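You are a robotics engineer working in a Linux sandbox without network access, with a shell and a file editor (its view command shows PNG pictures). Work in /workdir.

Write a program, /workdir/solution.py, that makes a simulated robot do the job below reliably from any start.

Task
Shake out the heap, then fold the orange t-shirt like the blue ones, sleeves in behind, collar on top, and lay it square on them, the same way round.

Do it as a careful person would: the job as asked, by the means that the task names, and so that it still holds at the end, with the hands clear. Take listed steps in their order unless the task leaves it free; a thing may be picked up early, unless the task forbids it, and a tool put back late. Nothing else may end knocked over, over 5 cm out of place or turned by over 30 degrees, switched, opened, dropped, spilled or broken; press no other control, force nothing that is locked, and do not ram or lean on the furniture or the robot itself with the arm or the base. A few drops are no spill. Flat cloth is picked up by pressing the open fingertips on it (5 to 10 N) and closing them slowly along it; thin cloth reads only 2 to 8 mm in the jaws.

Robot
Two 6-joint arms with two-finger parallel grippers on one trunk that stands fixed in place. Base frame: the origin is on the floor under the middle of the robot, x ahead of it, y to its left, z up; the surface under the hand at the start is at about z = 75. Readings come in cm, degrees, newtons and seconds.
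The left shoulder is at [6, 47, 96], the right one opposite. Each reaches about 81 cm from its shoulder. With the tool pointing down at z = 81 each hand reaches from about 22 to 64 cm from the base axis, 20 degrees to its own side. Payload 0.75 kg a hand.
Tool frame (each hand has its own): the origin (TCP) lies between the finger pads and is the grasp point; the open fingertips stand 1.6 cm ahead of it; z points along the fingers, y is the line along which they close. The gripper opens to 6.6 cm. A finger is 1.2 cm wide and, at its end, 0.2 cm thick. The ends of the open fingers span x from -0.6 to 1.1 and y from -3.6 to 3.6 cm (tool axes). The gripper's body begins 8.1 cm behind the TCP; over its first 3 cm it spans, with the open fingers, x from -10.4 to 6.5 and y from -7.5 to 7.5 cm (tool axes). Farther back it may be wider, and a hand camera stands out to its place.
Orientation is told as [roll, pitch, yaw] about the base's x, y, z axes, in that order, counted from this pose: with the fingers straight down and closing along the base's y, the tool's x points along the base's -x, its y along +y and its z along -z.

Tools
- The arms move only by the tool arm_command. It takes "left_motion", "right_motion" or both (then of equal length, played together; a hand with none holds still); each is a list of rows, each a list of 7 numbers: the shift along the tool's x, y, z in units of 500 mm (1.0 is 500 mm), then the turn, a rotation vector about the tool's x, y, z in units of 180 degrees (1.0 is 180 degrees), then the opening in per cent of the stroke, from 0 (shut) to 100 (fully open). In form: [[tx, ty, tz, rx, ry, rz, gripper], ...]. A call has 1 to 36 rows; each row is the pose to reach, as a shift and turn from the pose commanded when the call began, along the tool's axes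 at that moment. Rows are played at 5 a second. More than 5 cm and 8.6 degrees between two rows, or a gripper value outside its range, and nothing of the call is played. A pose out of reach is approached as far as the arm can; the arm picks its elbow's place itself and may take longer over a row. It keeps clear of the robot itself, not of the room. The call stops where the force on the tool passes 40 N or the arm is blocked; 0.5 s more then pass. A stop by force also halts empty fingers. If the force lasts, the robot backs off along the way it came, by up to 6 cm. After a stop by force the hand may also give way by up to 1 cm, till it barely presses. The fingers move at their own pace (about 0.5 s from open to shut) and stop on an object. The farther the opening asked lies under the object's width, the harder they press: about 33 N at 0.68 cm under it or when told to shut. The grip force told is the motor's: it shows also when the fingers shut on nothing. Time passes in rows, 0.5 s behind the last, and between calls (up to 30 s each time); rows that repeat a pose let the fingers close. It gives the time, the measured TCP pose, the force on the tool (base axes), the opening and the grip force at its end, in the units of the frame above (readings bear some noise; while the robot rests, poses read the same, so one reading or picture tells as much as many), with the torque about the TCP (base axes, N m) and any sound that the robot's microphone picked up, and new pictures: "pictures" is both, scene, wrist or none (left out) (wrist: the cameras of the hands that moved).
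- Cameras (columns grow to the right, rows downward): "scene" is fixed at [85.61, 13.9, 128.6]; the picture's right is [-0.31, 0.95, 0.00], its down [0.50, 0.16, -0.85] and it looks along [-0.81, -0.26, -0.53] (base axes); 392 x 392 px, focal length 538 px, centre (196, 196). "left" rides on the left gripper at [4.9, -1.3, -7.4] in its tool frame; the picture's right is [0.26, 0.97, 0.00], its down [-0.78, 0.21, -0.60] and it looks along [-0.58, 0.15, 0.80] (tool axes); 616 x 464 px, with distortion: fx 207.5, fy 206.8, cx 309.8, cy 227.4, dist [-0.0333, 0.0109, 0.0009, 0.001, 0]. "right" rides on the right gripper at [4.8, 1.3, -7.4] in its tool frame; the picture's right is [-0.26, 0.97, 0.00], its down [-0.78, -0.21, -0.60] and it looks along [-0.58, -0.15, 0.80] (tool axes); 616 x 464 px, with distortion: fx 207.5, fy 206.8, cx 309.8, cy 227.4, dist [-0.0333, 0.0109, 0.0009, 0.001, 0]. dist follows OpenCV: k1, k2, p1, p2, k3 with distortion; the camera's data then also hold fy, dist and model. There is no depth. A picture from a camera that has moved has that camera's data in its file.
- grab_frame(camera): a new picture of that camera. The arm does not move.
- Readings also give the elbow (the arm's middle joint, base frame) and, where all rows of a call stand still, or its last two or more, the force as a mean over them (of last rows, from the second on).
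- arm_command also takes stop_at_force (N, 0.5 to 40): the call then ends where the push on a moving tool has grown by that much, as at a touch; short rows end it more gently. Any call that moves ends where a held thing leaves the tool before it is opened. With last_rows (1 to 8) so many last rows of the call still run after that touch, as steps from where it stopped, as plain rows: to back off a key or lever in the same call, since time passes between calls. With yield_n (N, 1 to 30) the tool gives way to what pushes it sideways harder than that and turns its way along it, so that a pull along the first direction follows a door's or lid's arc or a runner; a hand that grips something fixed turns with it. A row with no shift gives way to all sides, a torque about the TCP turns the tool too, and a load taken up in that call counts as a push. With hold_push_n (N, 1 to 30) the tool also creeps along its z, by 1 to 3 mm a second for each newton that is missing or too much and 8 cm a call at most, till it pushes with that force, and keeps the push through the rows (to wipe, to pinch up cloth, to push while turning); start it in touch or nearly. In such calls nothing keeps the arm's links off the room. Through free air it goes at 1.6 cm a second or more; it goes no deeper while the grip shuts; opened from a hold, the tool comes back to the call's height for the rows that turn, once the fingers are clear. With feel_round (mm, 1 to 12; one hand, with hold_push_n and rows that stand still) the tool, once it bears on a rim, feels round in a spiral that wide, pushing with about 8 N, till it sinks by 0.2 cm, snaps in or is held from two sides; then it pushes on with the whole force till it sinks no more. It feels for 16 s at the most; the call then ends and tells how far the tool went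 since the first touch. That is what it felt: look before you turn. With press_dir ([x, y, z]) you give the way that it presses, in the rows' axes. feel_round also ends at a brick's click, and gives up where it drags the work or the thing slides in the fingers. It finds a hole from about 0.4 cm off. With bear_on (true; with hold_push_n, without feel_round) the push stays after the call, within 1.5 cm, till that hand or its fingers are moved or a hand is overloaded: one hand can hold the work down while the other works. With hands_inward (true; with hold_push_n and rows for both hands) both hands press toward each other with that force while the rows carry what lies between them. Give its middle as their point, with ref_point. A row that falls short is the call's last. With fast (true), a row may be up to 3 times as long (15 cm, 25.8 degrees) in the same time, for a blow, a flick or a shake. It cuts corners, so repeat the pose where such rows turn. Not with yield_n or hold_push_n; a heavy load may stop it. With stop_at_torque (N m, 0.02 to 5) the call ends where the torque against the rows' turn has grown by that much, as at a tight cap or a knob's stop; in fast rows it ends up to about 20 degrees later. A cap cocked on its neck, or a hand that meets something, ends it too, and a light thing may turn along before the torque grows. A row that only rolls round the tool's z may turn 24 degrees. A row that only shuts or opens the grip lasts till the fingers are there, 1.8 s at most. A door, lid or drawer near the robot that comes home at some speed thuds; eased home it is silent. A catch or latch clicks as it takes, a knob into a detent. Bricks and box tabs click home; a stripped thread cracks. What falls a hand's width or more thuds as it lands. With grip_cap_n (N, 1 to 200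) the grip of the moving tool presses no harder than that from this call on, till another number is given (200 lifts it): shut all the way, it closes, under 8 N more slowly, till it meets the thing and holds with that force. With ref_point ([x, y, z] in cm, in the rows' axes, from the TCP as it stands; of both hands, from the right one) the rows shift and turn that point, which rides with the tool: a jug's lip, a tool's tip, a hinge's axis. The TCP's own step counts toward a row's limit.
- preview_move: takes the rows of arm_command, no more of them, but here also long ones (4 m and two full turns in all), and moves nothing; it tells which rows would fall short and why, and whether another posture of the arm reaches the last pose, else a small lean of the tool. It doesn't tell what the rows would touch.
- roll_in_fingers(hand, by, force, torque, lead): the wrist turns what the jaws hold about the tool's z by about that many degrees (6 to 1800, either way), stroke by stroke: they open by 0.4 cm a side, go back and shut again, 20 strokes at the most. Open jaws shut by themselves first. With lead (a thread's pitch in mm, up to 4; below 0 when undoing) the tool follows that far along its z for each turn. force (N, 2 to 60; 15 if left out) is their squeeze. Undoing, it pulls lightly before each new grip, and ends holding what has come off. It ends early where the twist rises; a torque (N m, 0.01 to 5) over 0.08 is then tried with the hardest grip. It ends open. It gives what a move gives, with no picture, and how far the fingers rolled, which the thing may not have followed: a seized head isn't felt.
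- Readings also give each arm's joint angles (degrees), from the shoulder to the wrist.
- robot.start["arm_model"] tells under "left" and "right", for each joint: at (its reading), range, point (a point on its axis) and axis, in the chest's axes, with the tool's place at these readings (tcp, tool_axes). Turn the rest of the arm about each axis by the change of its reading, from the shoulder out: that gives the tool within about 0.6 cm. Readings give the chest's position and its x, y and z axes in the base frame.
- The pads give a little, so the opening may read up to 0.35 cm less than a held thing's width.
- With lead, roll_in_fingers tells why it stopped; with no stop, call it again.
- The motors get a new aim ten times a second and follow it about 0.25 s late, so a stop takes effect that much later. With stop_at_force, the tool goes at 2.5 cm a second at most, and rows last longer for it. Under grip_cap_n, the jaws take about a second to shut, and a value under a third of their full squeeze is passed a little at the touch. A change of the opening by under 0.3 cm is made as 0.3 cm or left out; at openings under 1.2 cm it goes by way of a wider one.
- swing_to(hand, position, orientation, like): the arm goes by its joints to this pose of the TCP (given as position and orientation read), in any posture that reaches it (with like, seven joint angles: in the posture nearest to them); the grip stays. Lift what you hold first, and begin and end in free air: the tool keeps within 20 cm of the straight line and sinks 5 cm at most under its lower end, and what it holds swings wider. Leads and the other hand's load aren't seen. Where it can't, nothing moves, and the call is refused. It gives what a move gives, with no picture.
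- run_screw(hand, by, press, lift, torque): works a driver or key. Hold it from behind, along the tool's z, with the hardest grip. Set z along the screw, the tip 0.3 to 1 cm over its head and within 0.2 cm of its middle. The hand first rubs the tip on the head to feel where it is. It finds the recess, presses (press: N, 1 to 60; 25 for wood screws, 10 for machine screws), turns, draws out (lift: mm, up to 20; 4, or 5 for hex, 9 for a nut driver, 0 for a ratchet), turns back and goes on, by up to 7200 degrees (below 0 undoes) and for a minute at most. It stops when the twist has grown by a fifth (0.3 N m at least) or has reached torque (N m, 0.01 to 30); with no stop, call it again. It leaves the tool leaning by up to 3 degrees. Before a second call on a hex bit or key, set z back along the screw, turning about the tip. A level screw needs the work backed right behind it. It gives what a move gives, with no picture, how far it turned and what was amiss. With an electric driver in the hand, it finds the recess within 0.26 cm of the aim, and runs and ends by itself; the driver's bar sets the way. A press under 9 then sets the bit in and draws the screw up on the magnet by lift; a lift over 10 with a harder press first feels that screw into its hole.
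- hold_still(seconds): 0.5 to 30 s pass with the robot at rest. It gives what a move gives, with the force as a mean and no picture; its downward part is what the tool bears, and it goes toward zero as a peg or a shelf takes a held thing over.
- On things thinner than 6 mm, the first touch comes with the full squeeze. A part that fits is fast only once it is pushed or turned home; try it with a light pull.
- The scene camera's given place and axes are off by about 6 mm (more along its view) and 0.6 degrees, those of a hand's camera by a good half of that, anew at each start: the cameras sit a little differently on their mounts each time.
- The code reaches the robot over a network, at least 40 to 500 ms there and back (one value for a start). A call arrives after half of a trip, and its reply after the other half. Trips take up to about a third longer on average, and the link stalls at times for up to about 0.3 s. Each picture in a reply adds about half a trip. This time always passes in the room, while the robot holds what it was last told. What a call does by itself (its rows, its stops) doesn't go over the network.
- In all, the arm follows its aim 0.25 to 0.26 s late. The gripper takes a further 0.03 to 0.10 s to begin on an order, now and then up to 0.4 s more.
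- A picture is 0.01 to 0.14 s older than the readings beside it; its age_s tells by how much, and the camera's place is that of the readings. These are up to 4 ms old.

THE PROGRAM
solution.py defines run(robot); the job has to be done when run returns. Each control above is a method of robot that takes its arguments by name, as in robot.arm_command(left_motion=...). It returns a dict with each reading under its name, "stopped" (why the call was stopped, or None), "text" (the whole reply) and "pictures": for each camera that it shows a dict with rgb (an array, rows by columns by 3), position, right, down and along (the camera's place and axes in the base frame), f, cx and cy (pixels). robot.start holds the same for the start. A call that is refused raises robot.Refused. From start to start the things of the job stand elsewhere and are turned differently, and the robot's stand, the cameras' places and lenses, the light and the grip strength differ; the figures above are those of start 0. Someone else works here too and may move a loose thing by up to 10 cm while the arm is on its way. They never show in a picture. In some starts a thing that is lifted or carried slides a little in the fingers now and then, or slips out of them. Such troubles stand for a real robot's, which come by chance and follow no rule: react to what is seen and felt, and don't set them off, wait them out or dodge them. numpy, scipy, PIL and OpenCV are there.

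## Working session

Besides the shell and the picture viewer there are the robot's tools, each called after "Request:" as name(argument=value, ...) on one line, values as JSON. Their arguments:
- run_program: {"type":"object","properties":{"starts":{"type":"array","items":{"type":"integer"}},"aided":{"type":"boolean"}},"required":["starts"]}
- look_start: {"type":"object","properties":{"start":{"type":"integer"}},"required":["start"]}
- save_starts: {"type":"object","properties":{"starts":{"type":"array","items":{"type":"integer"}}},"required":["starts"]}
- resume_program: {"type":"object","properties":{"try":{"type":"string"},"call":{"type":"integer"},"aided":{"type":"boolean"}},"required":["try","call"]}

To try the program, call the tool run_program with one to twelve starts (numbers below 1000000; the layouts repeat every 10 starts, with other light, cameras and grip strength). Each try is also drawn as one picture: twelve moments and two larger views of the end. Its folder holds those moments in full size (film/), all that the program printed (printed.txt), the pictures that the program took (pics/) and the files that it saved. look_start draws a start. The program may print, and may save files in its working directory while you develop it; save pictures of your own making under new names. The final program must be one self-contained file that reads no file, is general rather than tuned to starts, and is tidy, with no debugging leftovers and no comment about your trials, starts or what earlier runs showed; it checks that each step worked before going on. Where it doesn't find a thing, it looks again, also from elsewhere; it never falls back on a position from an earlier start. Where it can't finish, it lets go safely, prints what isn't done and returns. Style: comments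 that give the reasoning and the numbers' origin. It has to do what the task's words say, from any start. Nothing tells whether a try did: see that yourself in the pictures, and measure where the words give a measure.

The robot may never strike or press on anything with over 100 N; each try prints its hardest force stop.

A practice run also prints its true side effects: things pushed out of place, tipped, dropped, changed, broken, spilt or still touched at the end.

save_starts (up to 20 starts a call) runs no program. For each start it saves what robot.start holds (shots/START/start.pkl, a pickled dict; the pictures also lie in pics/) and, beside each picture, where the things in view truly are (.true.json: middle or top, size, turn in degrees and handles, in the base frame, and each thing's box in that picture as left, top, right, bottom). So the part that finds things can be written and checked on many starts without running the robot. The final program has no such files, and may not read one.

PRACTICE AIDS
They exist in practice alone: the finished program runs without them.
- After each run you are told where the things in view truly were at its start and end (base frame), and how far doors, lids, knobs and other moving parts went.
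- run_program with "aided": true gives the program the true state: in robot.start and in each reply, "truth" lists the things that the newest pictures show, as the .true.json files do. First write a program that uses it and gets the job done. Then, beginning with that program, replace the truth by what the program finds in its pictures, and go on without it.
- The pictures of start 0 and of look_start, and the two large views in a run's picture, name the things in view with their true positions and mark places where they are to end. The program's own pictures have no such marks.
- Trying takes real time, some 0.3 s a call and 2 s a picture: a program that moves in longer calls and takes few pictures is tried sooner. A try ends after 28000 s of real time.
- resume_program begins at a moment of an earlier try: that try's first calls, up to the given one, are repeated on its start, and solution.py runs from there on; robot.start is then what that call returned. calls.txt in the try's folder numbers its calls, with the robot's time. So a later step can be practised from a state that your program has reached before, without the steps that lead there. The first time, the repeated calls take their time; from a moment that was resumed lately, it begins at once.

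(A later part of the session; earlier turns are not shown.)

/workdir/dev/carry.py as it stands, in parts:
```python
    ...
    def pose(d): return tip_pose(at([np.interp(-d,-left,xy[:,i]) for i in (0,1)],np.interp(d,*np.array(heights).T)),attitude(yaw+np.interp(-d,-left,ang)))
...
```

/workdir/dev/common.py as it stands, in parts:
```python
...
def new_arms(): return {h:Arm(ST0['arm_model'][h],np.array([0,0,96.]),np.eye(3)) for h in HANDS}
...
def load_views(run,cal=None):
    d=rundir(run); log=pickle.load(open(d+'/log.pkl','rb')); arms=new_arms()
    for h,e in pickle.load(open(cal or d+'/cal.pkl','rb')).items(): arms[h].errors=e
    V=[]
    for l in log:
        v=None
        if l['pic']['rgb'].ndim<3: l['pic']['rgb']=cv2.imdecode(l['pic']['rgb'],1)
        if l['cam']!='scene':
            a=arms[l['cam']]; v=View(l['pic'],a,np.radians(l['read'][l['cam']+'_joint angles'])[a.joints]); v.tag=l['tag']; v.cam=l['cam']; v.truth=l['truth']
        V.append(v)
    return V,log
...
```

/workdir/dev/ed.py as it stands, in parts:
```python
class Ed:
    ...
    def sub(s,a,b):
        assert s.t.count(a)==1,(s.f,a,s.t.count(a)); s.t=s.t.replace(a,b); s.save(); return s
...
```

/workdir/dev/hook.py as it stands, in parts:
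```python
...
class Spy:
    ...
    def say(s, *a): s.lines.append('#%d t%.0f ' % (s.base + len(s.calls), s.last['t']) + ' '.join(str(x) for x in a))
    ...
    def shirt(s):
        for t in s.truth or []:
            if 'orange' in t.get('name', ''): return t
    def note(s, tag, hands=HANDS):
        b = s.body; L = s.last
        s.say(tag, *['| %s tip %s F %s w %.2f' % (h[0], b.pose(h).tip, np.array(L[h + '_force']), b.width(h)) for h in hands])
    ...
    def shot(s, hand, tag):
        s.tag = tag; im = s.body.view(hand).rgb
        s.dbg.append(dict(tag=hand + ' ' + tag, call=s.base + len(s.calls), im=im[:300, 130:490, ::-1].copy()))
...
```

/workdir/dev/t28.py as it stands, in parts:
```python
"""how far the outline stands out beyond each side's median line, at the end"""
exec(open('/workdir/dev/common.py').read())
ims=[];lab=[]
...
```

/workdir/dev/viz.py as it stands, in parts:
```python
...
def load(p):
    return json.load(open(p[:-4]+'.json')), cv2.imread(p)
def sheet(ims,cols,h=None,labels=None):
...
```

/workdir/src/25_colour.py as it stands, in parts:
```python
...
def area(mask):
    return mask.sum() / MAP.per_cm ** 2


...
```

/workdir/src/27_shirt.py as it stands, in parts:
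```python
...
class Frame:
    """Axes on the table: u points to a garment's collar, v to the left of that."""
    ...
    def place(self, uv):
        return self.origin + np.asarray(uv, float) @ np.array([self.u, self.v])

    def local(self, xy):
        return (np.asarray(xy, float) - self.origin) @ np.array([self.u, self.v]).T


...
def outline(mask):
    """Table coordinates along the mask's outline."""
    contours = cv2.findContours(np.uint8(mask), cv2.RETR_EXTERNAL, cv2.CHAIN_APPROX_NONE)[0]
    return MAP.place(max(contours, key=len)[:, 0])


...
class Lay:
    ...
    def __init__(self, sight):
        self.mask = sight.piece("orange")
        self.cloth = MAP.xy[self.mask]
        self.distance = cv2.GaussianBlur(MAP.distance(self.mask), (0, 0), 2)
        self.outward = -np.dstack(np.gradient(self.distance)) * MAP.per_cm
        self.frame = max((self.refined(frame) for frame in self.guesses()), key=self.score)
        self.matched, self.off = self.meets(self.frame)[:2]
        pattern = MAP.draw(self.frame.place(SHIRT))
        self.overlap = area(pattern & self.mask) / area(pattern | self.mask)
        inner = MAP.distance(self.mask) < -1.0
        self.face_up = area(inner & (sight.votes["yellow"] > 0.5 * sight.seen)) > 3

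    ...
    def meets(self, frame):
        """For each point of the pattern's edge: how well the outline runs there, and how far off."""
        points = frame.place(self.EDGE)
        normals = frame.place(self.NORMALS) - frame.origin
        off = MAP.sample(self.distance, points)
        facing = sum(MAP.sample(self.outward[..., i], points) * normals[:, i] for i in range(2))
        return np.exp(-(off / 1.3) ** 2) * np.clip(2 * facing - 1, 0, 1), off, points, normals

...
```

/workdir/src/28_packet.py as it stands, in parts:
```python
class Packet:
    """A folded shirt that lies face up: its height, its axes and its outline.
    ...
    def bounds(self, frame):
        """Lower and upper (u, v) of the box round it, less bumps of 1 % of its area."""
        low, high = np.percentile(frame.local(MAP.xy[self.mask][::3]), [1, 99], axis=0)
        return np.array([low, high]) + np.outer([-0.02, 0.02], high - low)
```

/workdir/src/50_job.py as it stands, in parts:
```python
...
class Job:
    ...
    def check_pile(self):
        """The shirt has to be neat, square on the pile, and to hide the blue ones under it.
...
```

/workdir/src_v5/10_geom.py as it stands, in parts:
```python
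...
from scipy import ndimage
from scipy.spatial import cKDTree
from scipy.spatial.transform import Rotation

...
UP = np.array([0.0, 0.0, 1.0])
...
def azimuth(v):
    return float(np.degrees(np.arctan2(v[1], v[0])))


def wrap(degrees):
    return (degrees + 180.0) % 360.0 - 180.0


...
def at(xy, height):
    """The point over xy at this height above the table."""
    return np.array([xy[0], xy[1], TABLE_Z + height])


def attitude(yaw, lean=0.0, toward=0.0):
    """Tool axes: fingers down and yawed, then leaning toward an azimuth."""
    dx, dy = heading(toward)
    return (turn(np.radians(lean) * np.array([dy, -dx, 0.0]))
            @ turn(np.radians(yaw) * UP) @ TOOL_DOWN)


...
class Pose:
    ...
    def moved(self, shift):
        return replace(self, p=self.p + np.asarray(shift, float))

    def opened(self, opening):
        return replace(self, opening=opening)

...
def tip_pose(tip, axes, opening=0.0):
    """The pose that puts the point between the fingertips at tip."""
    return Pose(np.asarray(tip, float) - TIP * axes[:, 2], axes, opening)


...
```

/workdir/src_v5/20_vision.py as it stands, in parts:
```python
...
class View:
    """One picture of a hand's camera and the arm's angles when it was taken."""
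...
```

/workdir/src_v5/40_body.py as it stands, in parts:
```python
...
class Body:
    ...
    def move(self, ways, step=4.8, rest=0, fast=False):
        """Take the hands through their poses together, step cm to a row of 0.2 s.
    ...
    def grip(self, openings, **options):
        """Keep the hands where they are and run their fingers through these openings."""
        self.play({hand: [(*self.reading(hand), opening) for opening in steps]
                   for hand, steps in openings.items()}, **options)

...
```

View /workdir/runs/054_start98/film.png

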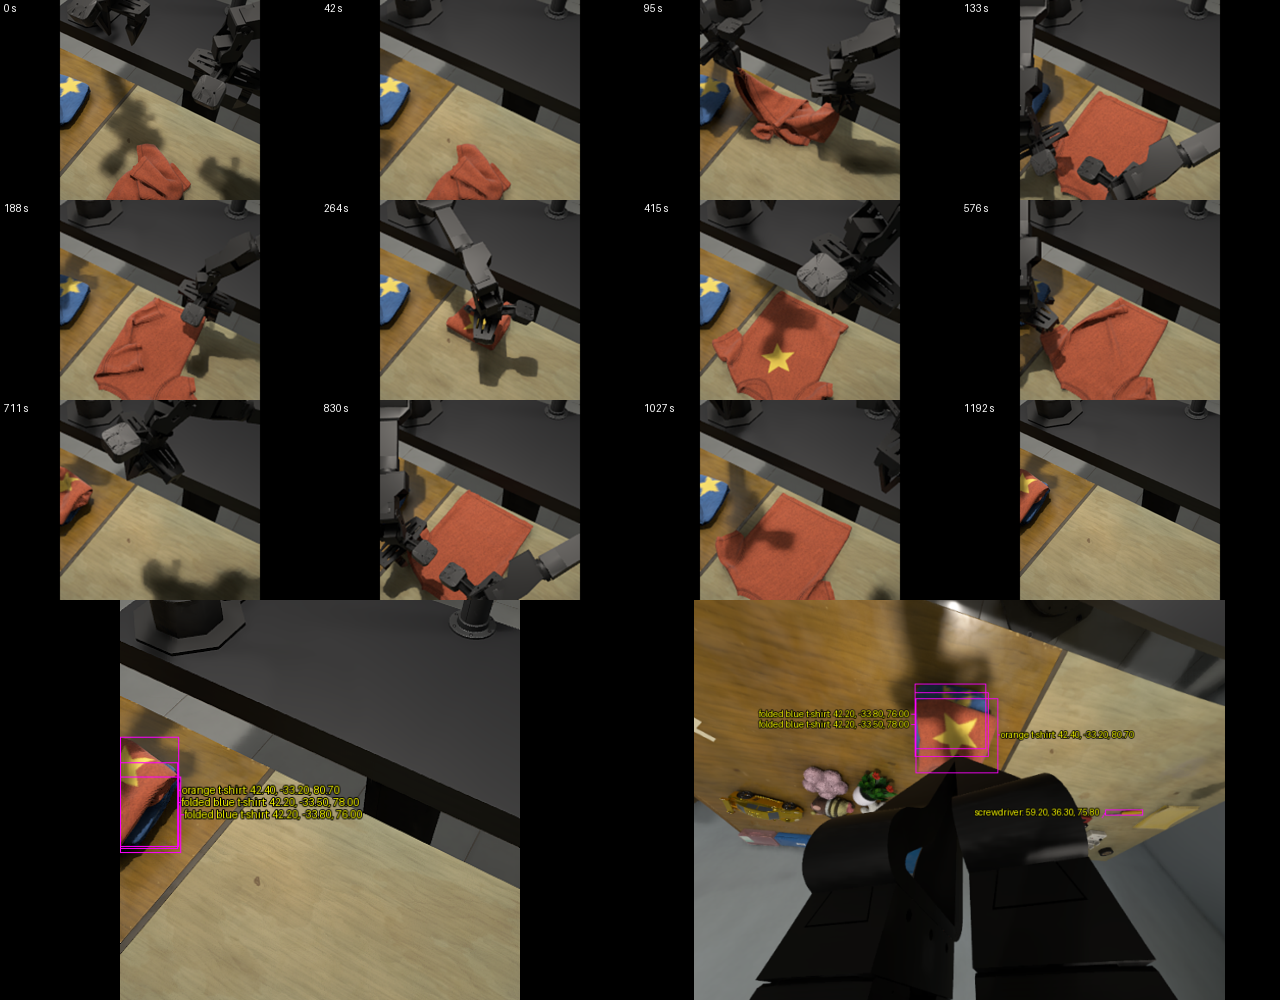

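```bash
cd /workdir; cat runs/054_start91/pics/600_right.json | head -c 600; echo; cat > dev/fin.py <<'E'
# fin.py run [which] [cols] [px] : the last pile pictures of final-build runs, enlarged round the shirt
import glob,sys,json,os,cv2,numpy as np
from scipy import ndimage
sys.path.insert(0,'/workdir/dev')
from viz import sheet
which=eval(sys.argv[2]) if len(sys.argv)>2 else [-3,-2,-1]; cols=int(sys.argv[3]) if len(sys.argv)>3 else 6; px=int(sys.argv[4]) if len(sys.argv)>4 else 250
ims=[];lab=[]
for pre in sys.argv[1].split(','):
  for d in sorted(glob.glob('/workdir/runs/%s*'%pre),key=lambda d:int(d.split('start')[-1])):
    P=sorted(glob.glob(d+'/pics/*.png'),key=lambda p:int(os.path.basename(p).split('_')[0]))
    for k in which:
        im=cv2.imread(P[k]); b,g,r=cv2.split(np.log(np.float32(im)+2))
        m=(r-g+0.45*(b-g+0.3)>0.36)&(b-g>-0.7)&(b-g<-0.05)&(r>3.5); L,n=ndimage.label(ndimage.binary_opening(m,iterations=2)); m=L==1+np.bincount(L.ravel())[1:].argmax()
        ys,xs=np.nonzero(m); c=((xs.min()+xs.max())/2,(ys.min()+ys.max())/2); h=max(np.ptp(xs),np.ptp(ys))*0.68
        s=px/(2*h); o=cv2.warpAffine(im,np.float32([[s,0,px/2-s*c[0]],[0,s,px/2-s*c[1]]]),(px,px),flags=cv2.INTER_CUBIC)
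        ims.append(np.uint8(255*(o/255)**0.7)); lab.append(d.split('start')[-1])
cv2.imwrite('/workdir/pics/a.png',sheet(ims,cols,labels=lab)); print(len(ims))
E
python dev/fin.py 054
```

```text
{"position": [42.45, -36.51, 119.35], "right": [0.9997, -0.0036, 0.0229], "down": [-0.0171, -0.7812, 0.6241], "along": [0.0157, -0.6243, -0.781], "f": 207.5, "cx": 309.8, "cy": 227.4, "fy": 206.8, "dist": [-0.0333, 0.0109, 0.0009, 0.001, 0], "model": "radial", "age_s": 0.043}
30
```

View /workdir/pics/a.png

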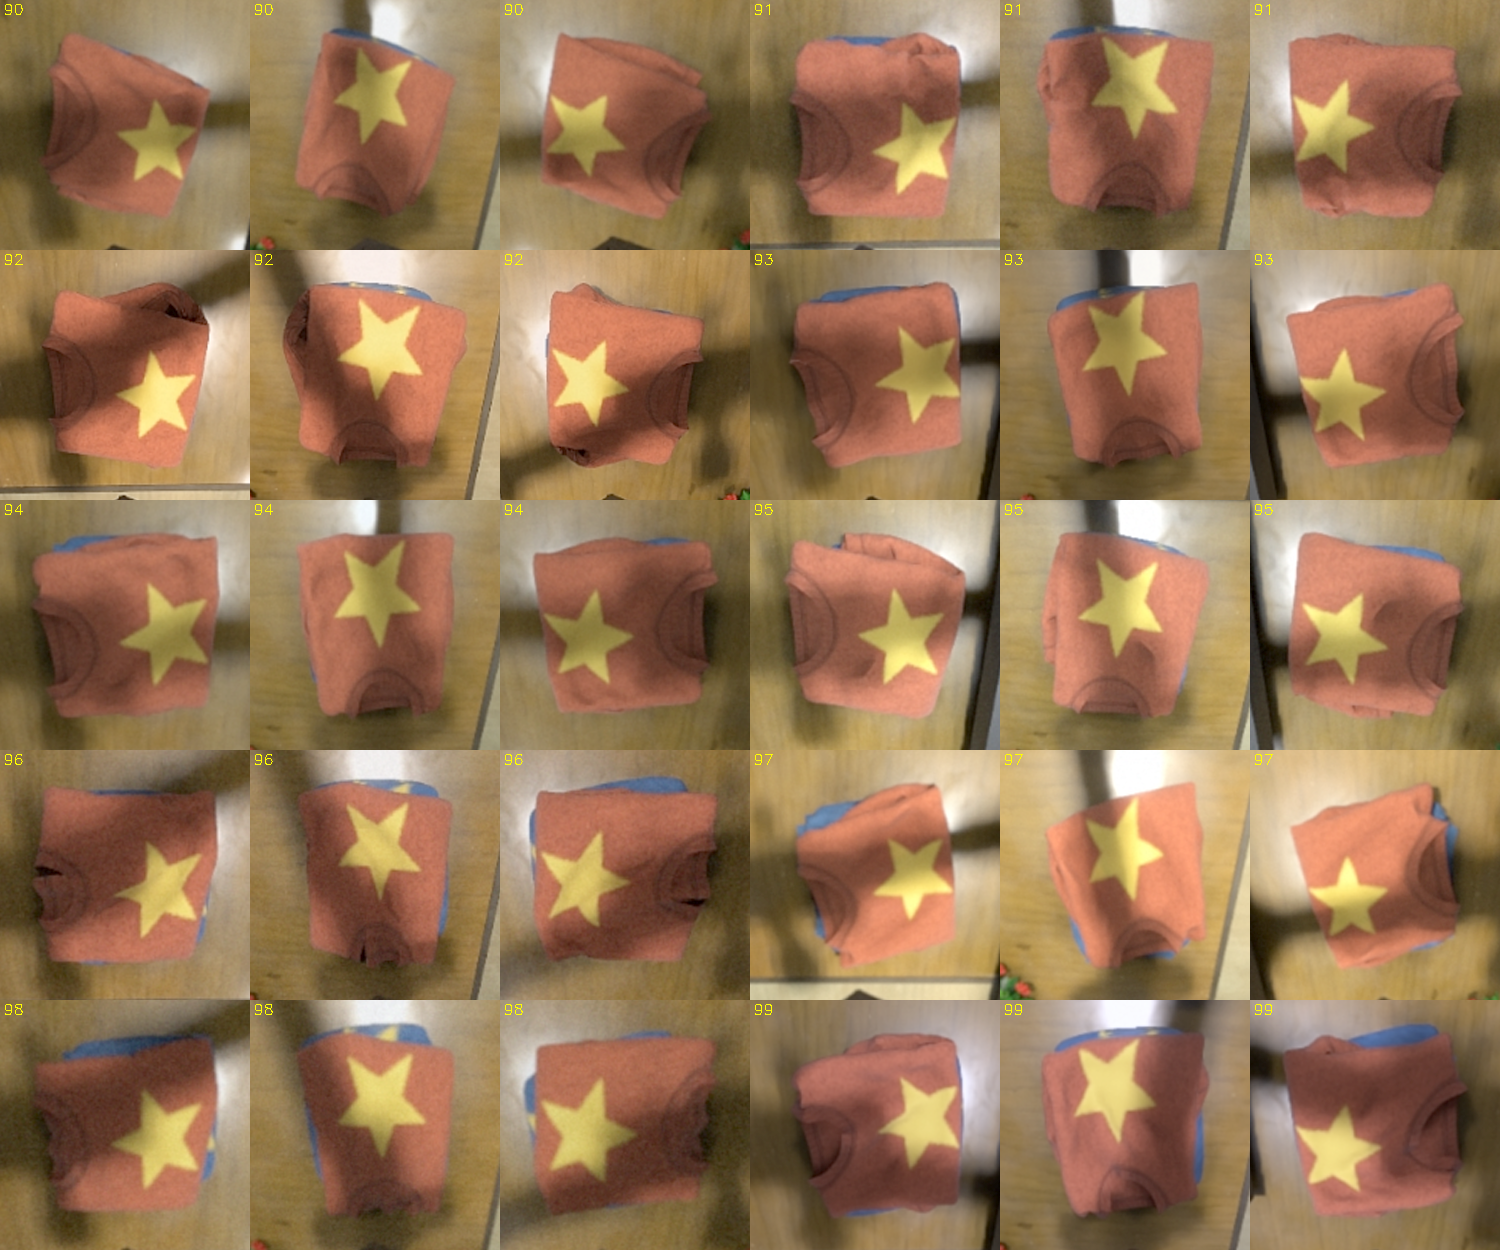

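```bash
cd /workdir; cat dev/z5.py; cat dev/mk.sh; wc -l dev/carry.py; tail -12 runs/053_start87/log.txt | cut -c1-170; tail -5 runs/053_start87/calls.txt | cut -c1-150; cat > /tmp/e.py <<'E'
exec(open('/workdir/dev/ed.py').read())
Ed('src/10_geom.py').sub('from scipy.spatial import cKDTree\n','')
Ed('src/27_shirt.py').sub('self.matched, self.off = self.meets(self.frame)[:2]','self.off = self.meets(self.frame)[1]')
E
python /tmp/e.py; cp solution.py dev/final_054.py; grep -n "> tow_onto\|> check_pile\|> fold_half" runs/053_start8[346]/log.txt
```

```text
RESUME=('049_start79',138)
def experiment(s,job):
    job.shirt=job.bench; F=Frame(np.array([54.2,-11.3]),0.); H=job.hands
    mask=job.look().piece('orange')
    job.fold_half(F,mask); P=job.look_at_packet(); job.look_at_pile(job.pile.frame.origin); job.tow_onto_pile(P); job.check_pile()
#!/bin/bash
# mk.sh experiment.py : build solution.py for an experiment
cd /workdir; cat src/*.py dev/hook.py "$@" > solution.py; python -c "import ast;ast.parse(open('/workdir/solution.py').read())"
86 dev/carry.py
#342 t575 > look_at_pile
#348 t585 packet blue [ 37.8 -40.7] angle 5 size [16.8 16.3] top 3.0 star [-4.9  0.6] fill 0.93
#348 t585 > tow_onto_pile
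#348 t585 > take_corner
#348 t585 pinch right [35.9  3.8 75. ] yaw 106 lean 5
#353 t597 pinched | r tip [34.5  3.  76.2] F [ 6.   9.3 -1.5] w 0.69
#355 t609 let go | r tip [ 32.  -47.   82.3] F [1.9 0.4 2. ] w 0.50
#357 t612 > check_pile
#363 t623 packet orange [ 37.1 -40.4] angle 11 size [17.9 17.3] top 5.5 star [-4.2  0.3] fill 0.91
#363 t623 edges [-1.2 -0.7 -0.3  0.8] turn 6
#363 t623 TRUE corners [[6.2, -6.5], [6.8, 8.0], [-8.8, 7.6], [-7.5, -9.2]] neck [7.6 1.7] top 82.5 pile seen [-0.3 -0.5] -2
#363 t623 > let_go_safely
360 619.8 s arm_command
361 619.8 s grab_frame
362 623.0 s arm_command
363 623.1 s grab_frame
364 627.3 s arm_command
runs/053_start83/log.txt:44:#138 t216 > fold_half
runs/053_start83/log.txt:53:#159 t253 > tow_onto_pile
runs/053_start83/log.txt:58:#168 t278 > check_pile
runs/053_start84/log.txt:44:#138 t234 > fold_half
runs/053_start84/log.txt:53:#159 t270 > tow_onto_pile
runs/053_start84/log.txt:58:#168 t297 > check_pile
runs/053_start86/log.txt:50:#155 t259 > fold_half
runs/053_start86/log.txt:59:#175 t296 > tow_onto_pile
runs/053_start86/log.txt:64:#184 t322 > check_pile
```

```bash
cd /workdir; cat dev/carry.py | head -30; cat > dev/z6.py <<'E'
RESUME=('053_start83',174)
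def experiment(s,job):
    H=job.hands; P=job.pile; F=P.frame; h='right'
    def low(tag):
        for toward,yaw in ((F.angle+0,F.angle+0),(F.angle+80,F.angle+80),(F.angle-70,F.angle-70)):
            for lean in (35,25,15):
                ax=attitude(yaw+180,lean,toward); pose=tip_pose(at(F.origin,6)-17*ax[:,2],ax)
                try: H.move({h:[pose]},rest=1); s.shot(h,tag); break
                except Trouble as e: s.say('no',toward,lean)
        s.say('top',s.shirt() and s.shirt()['top_z'], s.shirt() and s.shirt()['corners'])
    low('before')
    for v in (-4.2,4.2,0):
        xy=F.place((-6.3,v)); ax=attitude(F.angle,0,0); pose=tip_pose(at(xy,9.5),ax,4.5)
        H.move({h:[pose.moved(3*UP),pose]}); H.move({h:[pose.moved(-3*UP)]},step=1.5)
        H.grip({h:[4.5]*4},hold_push_n=4); s.note('pressed',[h])
        H.move({h:[pose]},step=1.5)
    H.move({h:[pose.moved(8*UP).opened(0)]})
    low('after')
    job.check_pile()
E
dev/mk.sh dev/z6.py
```

```text
def watch(s,job,target,tag,move=True):
    h=job.hands
    if move:
        tip=at((target[0]+2,max(target[1]+30,-14)),20); d=np.array(target)-tip; d[2]+=4
        lean=np.degrees(np.arccos(-unit(d)[2])); h.move({'left':[tip_pose(tip,attitude(azimuth(d)+180,lean,azimuth(d)))]})
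    s.tag=tag; im=h.view('left').rgb
    s.dbg.append(dict(tag=tag,call=s.base+len(s.calls),im=im[:200,200:430,::-1][::-1,::-1].copy()))
def side(s,job,tag,pile):
    h=job.hands; tip=at(pile+[0,30],16); h.move({'left':[tip_pose(tip,attitude(-90,72,-90))]})
    s.tag=tag; im=h.view('left').rgb
    s.dbg.append(dict(tag=tag,call=s.base+len(s.calls),im=im[:200,200:430,::-1].copy()))
def prepare(s,job,centre):
    pile=Packet(job.pile_views(),'blue',np.arange(3,4.6,0.5)); job.pile=pile.frame.origin; s.dbg.pop()
    P=Packet(job.hands.survey(centre,0.5),'orange',np.arange(1,4,0.5)); return P,pile
def judge(s,job,pile):
    V=job.pile_views(pile.frame.origin); Q=Packet(V,'orange',np.arange(5,9,0.5)); s.mark(poly=pile.frame.place(pile.size/2*[[1,1],[1,-1],[-1,-1],[-1,1]]))
    s.say('edges',(Q.bounds(pile.frame)-np.outer([-.5,.5],pile.size)).ravel(),'fill %.2f'%(area(Q.mask)/Q.size.prod()),'top_z',s.shirt()['top_z'])
def hang_lay(s,job,P,pile,uv,rel,depth,opening,length,short,jiggle=0,lean=0):
    hands,hand,F=job.hands,'right',P.frame
    p=F.place(P.size/2*uv); d=heading(F.angle+rel)
    held=hands.pinch({hand:hands.stance(hand,Bite(p,F.angle+rel,depth,opening),slack=0)},clearance=5,alone=True)[hand]
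    high=pile.top+length+5
    hands.carry({hand:[tip_pose(at(p+a*d,z),held.axes) for a,z in ((5,10),(0.6*length,high))]},step=3); s.scene('hang')
    yaw=yaw_of(held.axes)+pile.frame.angle-F.angle; d=heading(pile.frame.angle+rel); q=pile.frame.place(pile.size/2*uv)+short*d
    over=lambda a,z,l=0:tip_pose(at(q+a*d,z),attitude(yaw,l,azimuth(d)))
    hands.carry({hand:[over(length,high)]},step=3,rest=3)
    hands.carry({hand:[over(k*length,pile.top+2+z*(length-2),l*lean) for k,z,l in ((1,1,0),(.7,.75,.5))]},step=2.5); side(s,job,'half down',job.pile)
    hands.carry({hand:[over(k*length,pile.top+2.5+z*(length-2),l*lean) for k,z,l in ((.22,.3,1),(0,0,1))]},step=2.5,rest=1); side(s,job,'down',job.pile)
    if jiggle:
        c=hands.pose(hand); hands.carry({hand:[c.moved(np.r_[k*jiggle*d,0]) for k in (1,-1,1,-1,0)]},step=4.8)
```

Request:
resume_program(try="053_start83", call=174, aided=true)

```text
start 83: the program ran to its end; ended at 343 s after 31 calls; force stops 0; side effects: none; picture: runs/055_start83/film.png
truly, at the start (base frame, cm): orange t-shirt middle [33.4, -1.8, 77.1], its own corners (two of the hem, then the upper outer ends) [[28.3, -10.4, 75.2], [33.1, -8.3, 77.1], [43.6, -8.6, 75.3], [28.6, 6.9, 75.1]], the middle of its top edge [42.4, -3.7, 75.8], 27% lying open; folded blue t-shirt middle [32.2, -45.7, 78.0], turned -82.0 degrees; folded blue t-shirt middle [32.2, -46.1, 76.0], turned -85.0 degrees; test button middle [55.0, 12.0, 77.0], slid to -0.0 (shut 0.0, open 0.3); screwdriver middle [49.2, 26.3, 75.8], turned -70.0 degrees; battery tester middle [59.0, 12.0, 76.5], turned -90.0 degrees
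truly, at the end (base frame, cm): orange t-shirt middle [31.1, -45.7, 80.5], its own corners (two of the hem, then the upper outer ends) [[33.6, -45.7, 80.9], [35.5, -47.4, 80.7], [32.8, -42.4, 80.5], [33.9, -49.1, 81.2]], the middle of its top edge [40.3, -44.4, 80.0], 29% lying open; folded blue t-shirt middle [32.2, -45.7, 78.0], turned -82.0 degrees; folded blue t-shirt middle [32.2, -46.1, 76.0], turned -85.0 degrees; screwdriver middle [49.2, 26.3, 75.8], turned -70.0 degrees; duster middle [49.0, 48.0, 75.3], its own corners [[40.4, 54.5, 75.1], [40.4, 53.9, 75.3], [40.8, 54.0, 75.4], [41.2, 54.3, 75.6]], 27% lying open; artificial plant middle [53.3, -61.6, 78.1], turned -129.0 degrees
truly, parts that move: test button slides from 0 (shut) to 3 (open) mm: -0 at the start, -0 to -0 on the way, -0 at the end; green box lid turns from 0 (shut) to 115 (open) degrees: -0 at the start, -0 to -0 on the way, -0 at the end
FAILED Trouble('the shirt has not stayed neat')
real 87 s, robot 343 s, 31 calls, 9 pictures
```

```bash
cd /workdir; cut -c1-200 runs/055_start83/log.txt; grep "packet orange\|TRUE" runs/053_start83/log.txt; python - <<'E'
import pickle,cv2,numpy as np,sys
sys.path.insert(0,'dev')
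from viz import sheet
D=pickle.load(open('runs/055_start83/dbg.pkl','rb'))
ims=[np.uint8(255*(cv2.resize(e['im'][:220,40:320],None,fx=1.6,fy=1.6,interpolation=cv2.INTER_CUBIC)/255)**.7) for e in D if 'im' in e]
cv2.imwrite('pics/a.png',sheet(ims,3,labels=[e['tag'] for e in D if 'im' in e]))
E
```

```text
#175 t293 TEXT ["right hand out of reach, approached as far as the arm can: row 13 (row 13: the arm would meet the robot's body; short by 0.8 cm and 4.0 degrees)"]
#180 t302 top 82.9 [[40.7, -51.1, 79.6], [38.6, -37.9, 79.8], [23.2, -39.0, 80.5], [25.8, -54.3, 80.5]]
#183 t308 pressed | r tip [ 25.9 -50.3  81.1] F [0.7 0.1 2.7] w 4.49
#187 t313 pressed | r tip [ 25.3 -42.1  80.9] F [ 0.4 -0.8  3. ] w 4.49
#191 t318 pressed | r tip [ 25.7 -46.2  81. ] F [0.7 0.  2.5] w 4.49
#194 t325 TEXT ["right hand out of reach, approached as far as the arm can: row 21 (row 21: the arm would meet the robot's body; short by 0.1 cm and 3.0 degrees)"]
#199 t334 top 82.6 [[40.7, -51.1, 79.6], [38.3, -37.6, 79.7], [22.9, -39.0, 80.0], [25.3, -54.5, 79.3]]
#199 t334 > check_pile
#205 t343 packet orange [ 31.5 -45.6] angle 8 size [17.6 16.5] top 5.5 star [-3.8  0.1] fill 0.92
#205 t343 edges [-0.7 -0.3  0.2  0.2] turn 2
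#205 t343 TRUE corners [[7.7, -6.5], [7.2, 7.2], [-8.3, 7.9], [-8.1, -7.8]] neck [8.2 0.2] top 82.6 pile seen [-0.4  0.2] -2
#205 t343 TROUBLE in check_pile the shirt has not stayed neat
#205 t343 FAILED the shirt has not stayed neat
#205 t343 PRINT FAILED Trouble('the shirt has not stayed neat')
#153 t243 packet orange [30.3 -4.6] angle -174 size [17.1 16.8] top 2.5 star [-3.6  0.4] fill 0.90
#174 t290 packet orange [ 31.7 -45.6] angle 7 size [16.9 16. ] top 6.5 star [-3.7  0. ] fill 0.92
#174 t290 TRUE corners [[7.7, -6.5], [7.4, 6.8], [-8.0, 7.9], [-7.5, -7.6]] neck [8.3 0. ] top 82.9 pile seen [-0.4  0.2] -2
```

View /workdir/pics/a.png

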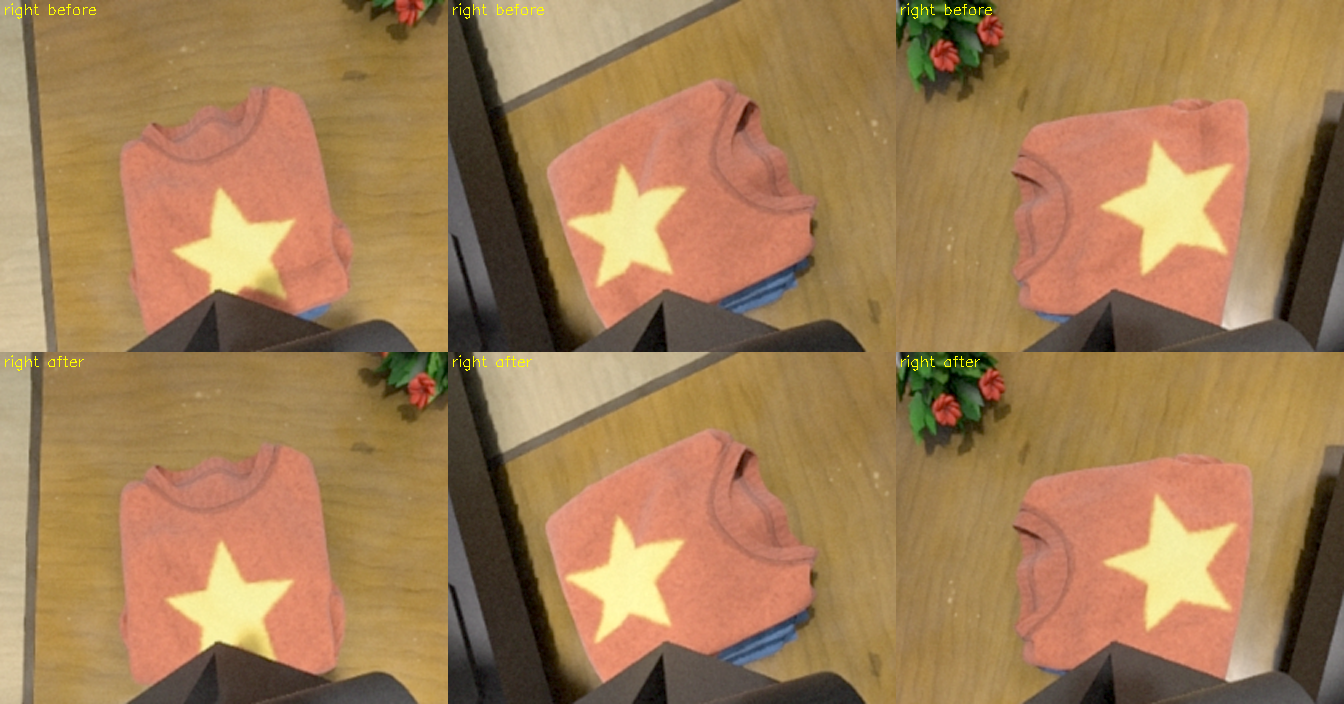

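```bash
cd /workdir; python dev/t25.py 053; grep -h profile runs/053*/log.txt | cut -d' ' -f4-; python dev/dbg.py 053_start83,053_start84,053_start87,053_start82 "[D[[i for i,e in enumerate(D) if any('poly' in k and len(k['poly'])==4 and 'text' not in k for k in e.get('marks',[])) and e['tag']!='packet orange'][-1]]]+T('packet orange')[-2:]" 6 7 "(19,15)"
```

```text
053 80 W 13.9 15.2 14.8 14.4 12.5 slv L -2.5,-10.3 R  4.1,-10.4 hem  1.7 -0.3 w 0.75 0.66 | 16.4 x 15.7 f0.92 slv -2.8  3.8 | 17.1 x 16.0
053 81 W 14.4 15.0 15.2 15.0 13.4 slv L -0.8, -9.8 R  2.6,-10.4 hem  2.1 -1.4 w 0.43 0.20 | 17.7 x 17.3 f0.89 slv  0.5  2.3 | 16.6 x 16.8
053 81 W 15.0 15.2 14.8 14.6 12.6 slv L -4.6, -7.7 R  3.5, -9.7 hem  2.0 -2.2 w 0.49 0.23 | 17.6 x 16.8 f0.92 slv  2.8  3.0 | 17.4 x 16.2
053 82 W 15.2 15.4 15.0 14.6 12.4 slv L -2.5, -9.9 R  4.3,-10.6 hem  2.5  1.0 w 0.61 0.31 | 17.4 x 15.9 f0.93 slv  3.5  3.8 | 17.9 x 15.6
053 83 W 14.5 14.8 14.7 14.4 11.0 slv L -3.7, -8.6 R  4.1,-10.1 hem  1.4  0.7 w 0.46 0.36 | 17.1 x 16.8 f0.90 slv -2.8  3.9 | 16.9 x 16.0
053 84 W 14.0 14.8 15.0 15.2 12.8 slv L -3.2, -9.5 R  4.6,-10.6 hem  1.5  0.2 w 0.65 0.29 | 15.1 x 16.5 f0.90 slv -3.7  4.1 | 16.5 x 17.3
053 85 W 14.2 15.0 14.8 14.4 11.8 slv L -3.0, -8.7 R  3.4, -9.5 hem  2.5  0.9 w 0.30 0.33 | 15.0 x 15.2 f0.94 slv -1.8  2.8 | 16.2 x 16.1
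053 86 W 15.2 15.4 15.0 14.4 12.8 slv L -3.2, -8.8 R  3.5, -9.4 hem  3.5  0.7 w 0.66 0.22 | 16.8 x 16.1 f0.94 slv  1.2  3.7 | 17.3 x 16.3
053 87 W 14.5 15.2 15.2 14.5 12.3 slv L -3.3, -8.4 R  3.9,-10.8 hem  1.8  0.4 w 0.63 0.32 | 16.8 x 16.8 f0.91 slv -2.3  3.6 | 16.6 x 17.2
053 87 W 13.4 15.2 15.1 14.8 12.7 slv L -3.2, -9.0 R  4.9,-11.1 hem -0.2 -1.4 w 0.59 0.29 | 14.5 x 17.0 f0.90 slv -3.0  4.1 | 17.9 x 17.3
053 88 W 13.6 14.2 14.6 14.0 12.0 slv L -3.5,-10.0 R  3.7,-11.0 hem  1.0 -0.6 w 0.31 0.38 | 14.8 x 15.0 f0.90 slv  2.1  3.8 | 16.3 x 15.6
053 89 W 15.9 16.0 15.8 15.6 12.8 slv L -2.3,-10.4 R  2.5,-10.0 hem  0.3 -1.0 w 0.46 0.36 | 15.2 x 17.2 f0.91 slv -1.1  2.3 | 16.7 x 17.6
8.4/-5.5 8.2/-7.0 7.9/-6.9 7.6/-7.2 7.3/-7.1 7.0/-6.4 6.6/-5.9 u -35.8..-1.3
7.7/-6.7 7.7/-7.3 7.7/-7.3 8.0/-7.2 8.2/-6.8 7.6/-6.6 7.2/-6.2 u -35.0..-1.0
7.9/-7.1 7.8/-7.4 7.5/-7.1 7.4/-7.4 7.3/-7.3 6.8/-6.6 6.4/-6.2 u -35.3..-0.7
7.9/-7.3 7.8/-7.6 7.6/-7.2 7.7/-7.3 7.7/-6.9 7.4/-6.4 6.9/-5.5 u -35.4..-1.3
7.5/-7.0 7.9/-6.9 7.5/-7.1 7.4/-7.3 7.4/-7.0 6.8/-6.0 6.2/-4.8 u -35.5..-1.0
7.4/-6.6 7.7/-7.1 7.6/-7.0 7.8/-7.2 8.1/-7.1 7.6/-6.6 7.0/-5.8 u -35.4..-1.1
7.1/-7.1 7.5/-7.5 7.2/-7.4 6.9/-7.9 7.1/-7.3 6.6/-6.4 6.3/-5.5 u -34.9..-0.9
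7.1/-8.1 7.6/-7.8 7.6/-7.4 7.5/-7.5 7.3/-7.1 7.0/-6.2 6.9/-5.9 u -35.1..-0.7
7.3/-7.2 7.9/-7.3 7.8/-7.1 7.8/-7.4 7.7/-6.8 7.3/-6.1 6.9/-5.4 u -35.0..-1.1
7.1/-6.3 8.2/-7.0 8.1/-6.9 8.1/-7.0 7.8/-7.0 7.5/-6.3 6.9/-5.8 u -35.6..-1.5
7.9/-5.7 7.7/-6.5 7.6/-6.6 7.5/-7.1 7.3/-6.7 6.6/-6.2 6.2/-5.8 u -35.1..-1.0
8.1/-7.8 8.0/-8.0 7.9/-7.5 7.9/-7.9 7.8/-7.8 7.0/-7.3 6.2/-6.6 u -35.4..-1.2
12
```

View /workdir/pics/a.png

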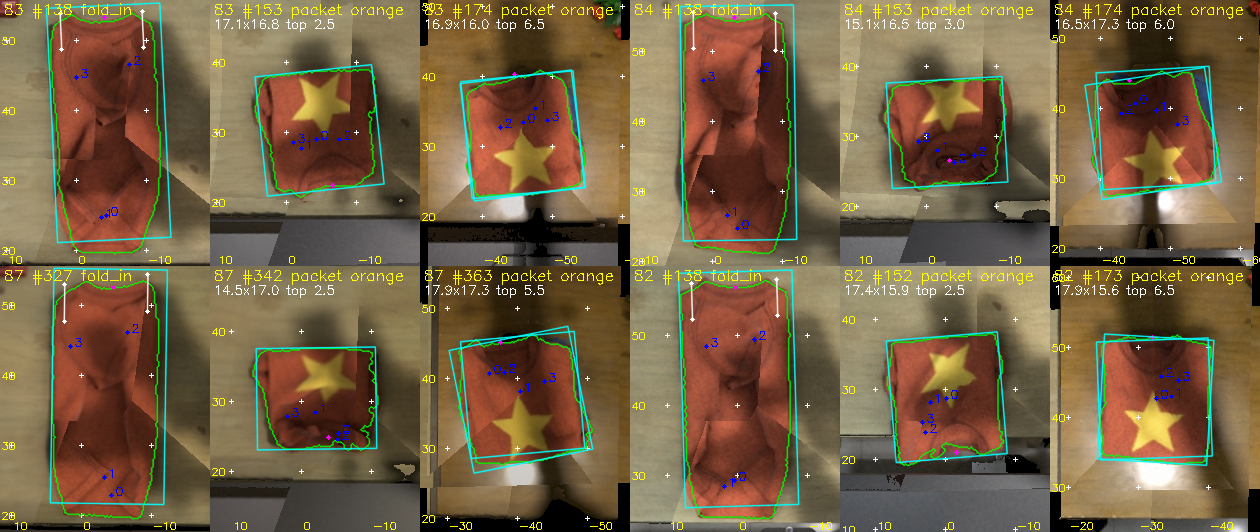

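```bash
cd /workdir; cat > dev/t29.py <<'E'
"""all neatness measures on every packet that reached the pile"""
exec(open('/workdir/dev/common.py').read())
for pre in sys.argv[1].split(','):
  for d in sorted(glob.glob('/workdir/runs/%s*'%pre)):
    D=pickle.load(open(d+'/dbg.pkl','rb')); log=pickle.load(open(d+'/log.pkl','rb')); arms=new_arms()
    for h,e in pickle.load(open(d+'/cal.pkl','rb')).items(): arms[h].errors=e
    def VV(e):
        V=[]
        for i in e['views']:
            l=log[i]; pic=dict(l['pic']); pic['rgb']=cv2.imdecode(pic['rgb'],1); a=arms[l['cam']]; V.append(View(pic,a,np.radians(l['read'][l['cam']+'_joint angles'])[a.joints]))
        return V
    for k,e in enumerate(D):
        if not(e['tag']=='packet orange' and e['height']>4): continue
        eb=[x for x in D[:k] if x['tag']=='packet blue'][-1]; pile=Packet(VV(eb),'blue',np.arange(3,4.6,.5))
        p=Packet(VV(e),'orange',4+np.arange(1,5,.5)); P=p.frame.local(outline(p.mask))-[0,p.star[1]]
        ed=np.abs(p.bounds(pile.frame)-np.outer([-.5,.5],pile.size)).max()
        t=e['truth']; b=[x for l in log[:e['views'][-1]+1] for x in (l['truth'] or []) if 'blue' in x['name'] and x['centre'][2]>77][-1]
        C=np.array(t['corners'])[:,:2]; F=Frame(np.array(b['centre'][:2]),b['yaw']+90); C=F.local(C)
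        # true turn from the four corners
        o={(np.sign(c[0]),np.sign(c[1])):c for c in C}; tt=np.nan
        if len(o)==4: tt=np.mean([azimuth(o[1,s]-o[-1,s]) for s in(1,-1)]+[azimuth(o[s,1]-o[s,-1])-90 for s in (1,-1)])
        print(d[-11:].replace('_start',' '),'dsize %4.1f %4.1f'%tuple(p.size-pile.size-(.6,0)),'edge %.1f turn %3.0f true %3.0f'%(ed,wrap(p.frame.angle-pile.frame.angle),tt),'pile err %2.0f'%wrap(pile.frame.angle-F.angle),'stick %.2f star %4.1f reach %.1f %.1f'%(p.sticks_out,p.star[1],P[:,1].max(),P[:,1].min()),'fill %.2f collar %.1f top %.1f'%(area(p.mask)/p.size.prod(),p.size[0]/2-p.star[0],p.top))
E
python dev/t29.py 049,053
```

```text
049 70 dsize -0.7 -1.0 edge 1.3 turn  -5 true  -4 pile err  0 stick 0.44 star  0.7 reach 7.1 -8.3 fill 0.95 collar 12.9 top 6.5
049 73 dsize -0.2  0.4 edge 0.5 turn   3 true   3 pile err -0 stick 0.99 star -0.3 reach 8.8 -8.3 fill 0.94 collar 12.6 top 6.0
049 74 dsize -0.5 -0.0 edge 1.6 turn  14 true   7 pile err -3 stick 0.50 star  0.7 reach 7.3 -9.0 fill 0.95 collar 13.0 top 5.5
049 75 dsize -1.2  0.9 edge 1.1 turn   4 true  -1 pile err -3 stick 0.60 star -0.9 reach 9.6 -8.0 fill 0.92 collar 12.0 top 6.5
049 76 dsize  0.0  0.5 edge 2.0 turn  12 true   8 pile err -4 stick 0.89 star -0.5 reach 9.2 -7.9 fill 0.92 collar 13.2 top 5.5
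049 77 dsize  0.0  0.4 edge 1.7 turn   5 true   7 pile err  0 stick 0.92 star -0.4 reach 9.1 -8.3 fill 0.94 collar 12.9 top 5.5
053 80 dsize -0.3 -0.0 edge 0.9 turn  -7 true -12 pile err -2 stick 0.62 star  0.5 reach 7.6 -8.8 fill 0.95 collar 12.4 top 6.0
053 81 dsize -0.5  0.8 edge 1.7 turn  -9 true  -9 pile err -2 stick 0.85 star  0.2 reach 8.3 -9.0 fill 0.93 collar 10.8 top 6.5
053 81 dsize  0.4  0.2 edge 1.8 turn  -3 true  -7 pile err -2 stick 0.76 star  0.4 reach 7.7 -8.8 fill 0.92 collar 12.1 top 6.5
053 82 dsize  0.4 -0.7 edge 1.0 turn  -0 true  -3 pile err -2 stick 0.45 star  0.3 reach 7.6 -8.0 fill 0.96 collar 12.5 top 6.5
053 83 dsize -0.3  0.0 edge 0.3 turn   4 true   1 pile err -2 stick 1.13 star  0.0 reach 8.5 -8.5 fill 0.91 collar 12.1 top 6.5
053 84 dsize -0.9  0.9 edge 0.9 turn   6 true   5 pile err -2 stick 0.99 star  0.0 reach 9.0 -9.0 fill 0.92 collar 12.4 top 6.0
053 85 dsize -1.3 -0.2 edge 0.7 turn  -1 true  -3 pile err -2 stick 0.69 star -0.1 reach 8.4 -7.9 fill 0.95 collar 12.3 top 6.5
053 86 dsize -0.3  0.2 edge 0.5 turn  -0 true  -3 pile err -2 stick 0.70 star  0.7 reach 7.6 -9.0 fill 0.90 collar 13.1 top 6.0
053 87 dsize -0.6  1.0 edge 1.2 turn  -6 true  -9 pile err -3 stick 0.93 star  0.1 reach 8.8 -9.0 fill 0.93 collar 12.4 top 6.0
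053 87 dsize  0.5  0.8 edge 1.2 turn   6 true   4 pile err -2 stick 1.11 star  0.3 reach 8.6 -9.5 fill 0.92 collar 13.1 top 5.5
053 88 dsize -0.9 -0.4 edge 1.0 turn   2 true  -1 pile err -3 stick 0.81 star -0.7 reach 8.8 -7.2 fill 0.92 collar 12.4 top 6.5
053 89 dsize -0.7  1.5 edge 1.4 turn   0 true  -2 pile err -1 stick 0.51 star -0.1 reach 9.1 -8.6 fill 0.95 collar 12.5 top 6.0
```

```bash
cd /workdir; cat runs/054_start91/printed.txt; python - <<'E'
L=[l.split() for l in open('/workdir/runs/054_start91/calls.txt') if l[0].isdigit()]
s=''.join('g' if l[-1]=='grab_frame' else 'a' for l in L)
import re
print(' '.join('%s%d@%s'%(m.group()[0],len(m.group()),L[m.start()][1].split('.')[0]) for m in re.finditer(r'a{4,}',s)))
E
```

```text
Trying again: the shirt does not lie square on the pile.
Trying again: a move was stopped (stopped in row 11 (right hand): the held thing left the tool; the commanded pose is now the measured one).
The orange shirt lies folded on the pile: 16.8 by 16.9 cm, within 1.2 cm and 6 degrees of the blue one's edges.
a9@59 a12@83 a12@111 a12@139 a9@168 a9@192 a9@213 a9@233 a9@253 a10@288 a9@337 a15@363 a9@397 a12@423 a9@453 a12@482 a9@510 a12@535 a9@563 a12@587 a12@615 a9@646 a12@671 a9@700 a12@727 a12@754 a12@783 a9@812 a9@832 a9@853 a9@873 a9@893 a10@929
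```

View /workdir/runs/054_start91/film.png

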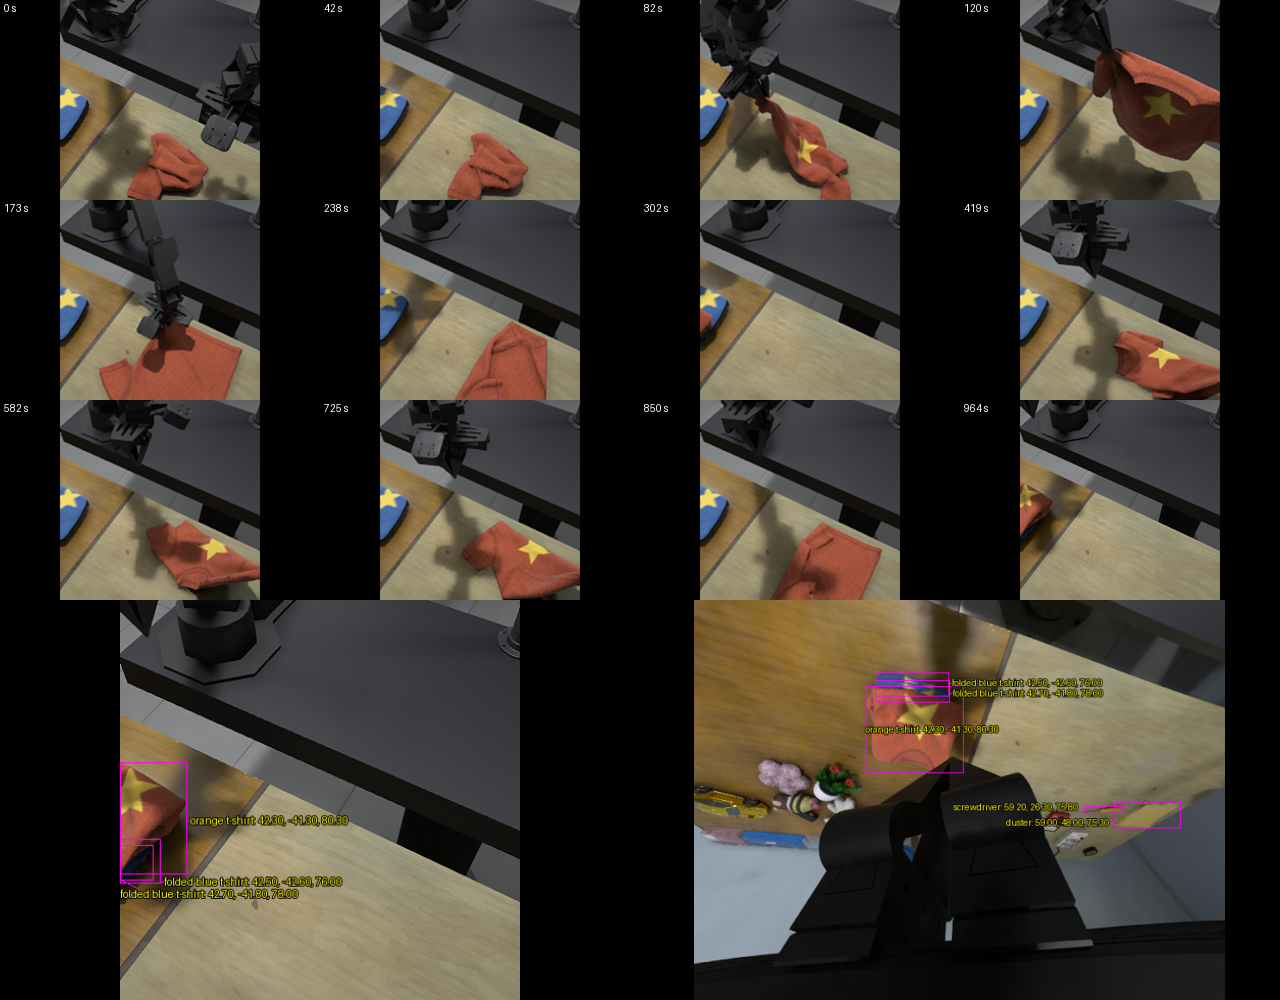

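```bash
cd /workdir; tail -7 runs/049_start74/log.txt | cut -c1-150; cat > dev/z6.py <<'E'
RESUME=('049_start74',int([l for l in open('/workdir/runs/049_start74/log.txt') if 'packet orange' in l][-1].split()[0][1:]))
def experiment(s,job):
    H=job.hands; P=job.pile; F=P.frame; h='right'
    def low(tag):
        for toward,yaw in ((F.angle+0,F.angle+0),(F.angle-70,F.angle-70)):
            for lean in (25,15):
                ax=attitude(yaw+180,lean,toward); pose=tip_pose(at(F.origin,6)-20*ax[:,2],ax)
                try: H.move({h:[pose]},rest=1); s.shot(h,tag); break
                except Trouble as e: s.say('no',toward,lean)
        s.say('top',s.shirt() and s.shirt()['top_z'], s.shirt() and s.shirt()['corners'])
    low('before')
    for u in (-6.3,-3):
      for v in (-4.2,4.2,0):
        xy=F.place((u,v)); ax=attitude(F.angle,0,0); pose=tip_pose(at(xy,10.5),ax,4.5)
        H.move({h:[pose.moved(3*UP),pose]}); H.move({h:[pose.moved(-4*UP)]},step=1.5)
        H.grip({h:[4.5]*4},hold_push_n=5); s.note('pressed',[h])
        H.move({h:[pose]},step=1.5)
      H.move({h:[pose.moved(8*UP).opened(0)]})
      low('after')
    job.check_pile()
E
dev/mk.sh dev/z6.py; grep "packet orange" runs/049_start74/log.txt | tail -1
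```

```text
#160 t300 packet orange [ 36.2 -47.8] angle 16 size [16.9 16. ] top 5.5 star [-4.7  0.8] fill 0.95
#160 t300 edges [-1.3 -0.2 -0.1  0.5] turn 12
#160 t300 TRUE corners [[6.8, -7.0], [5.6, 8.1], [-10.3, 6.2], [-7.5, -8.3]] neck [6.5 2.6] top 83.8 pile seen [-0.6 -0.6] -0
#160 t300 TROUBLE in check_pile the shirt does not lie square on the pile
#160 t300 > let_go_safely
#160 t300 FAILED the shirt does not lie square on the pile
#160 t300 PRINT FAILED Trouble('the shirt does not lie square on the pile')
#160 t300 packet orange [ 36.2 -47.8] angle 16 size [16.9 16. ] top 5.5 star [-4.7  0.8] fill 0.95
```

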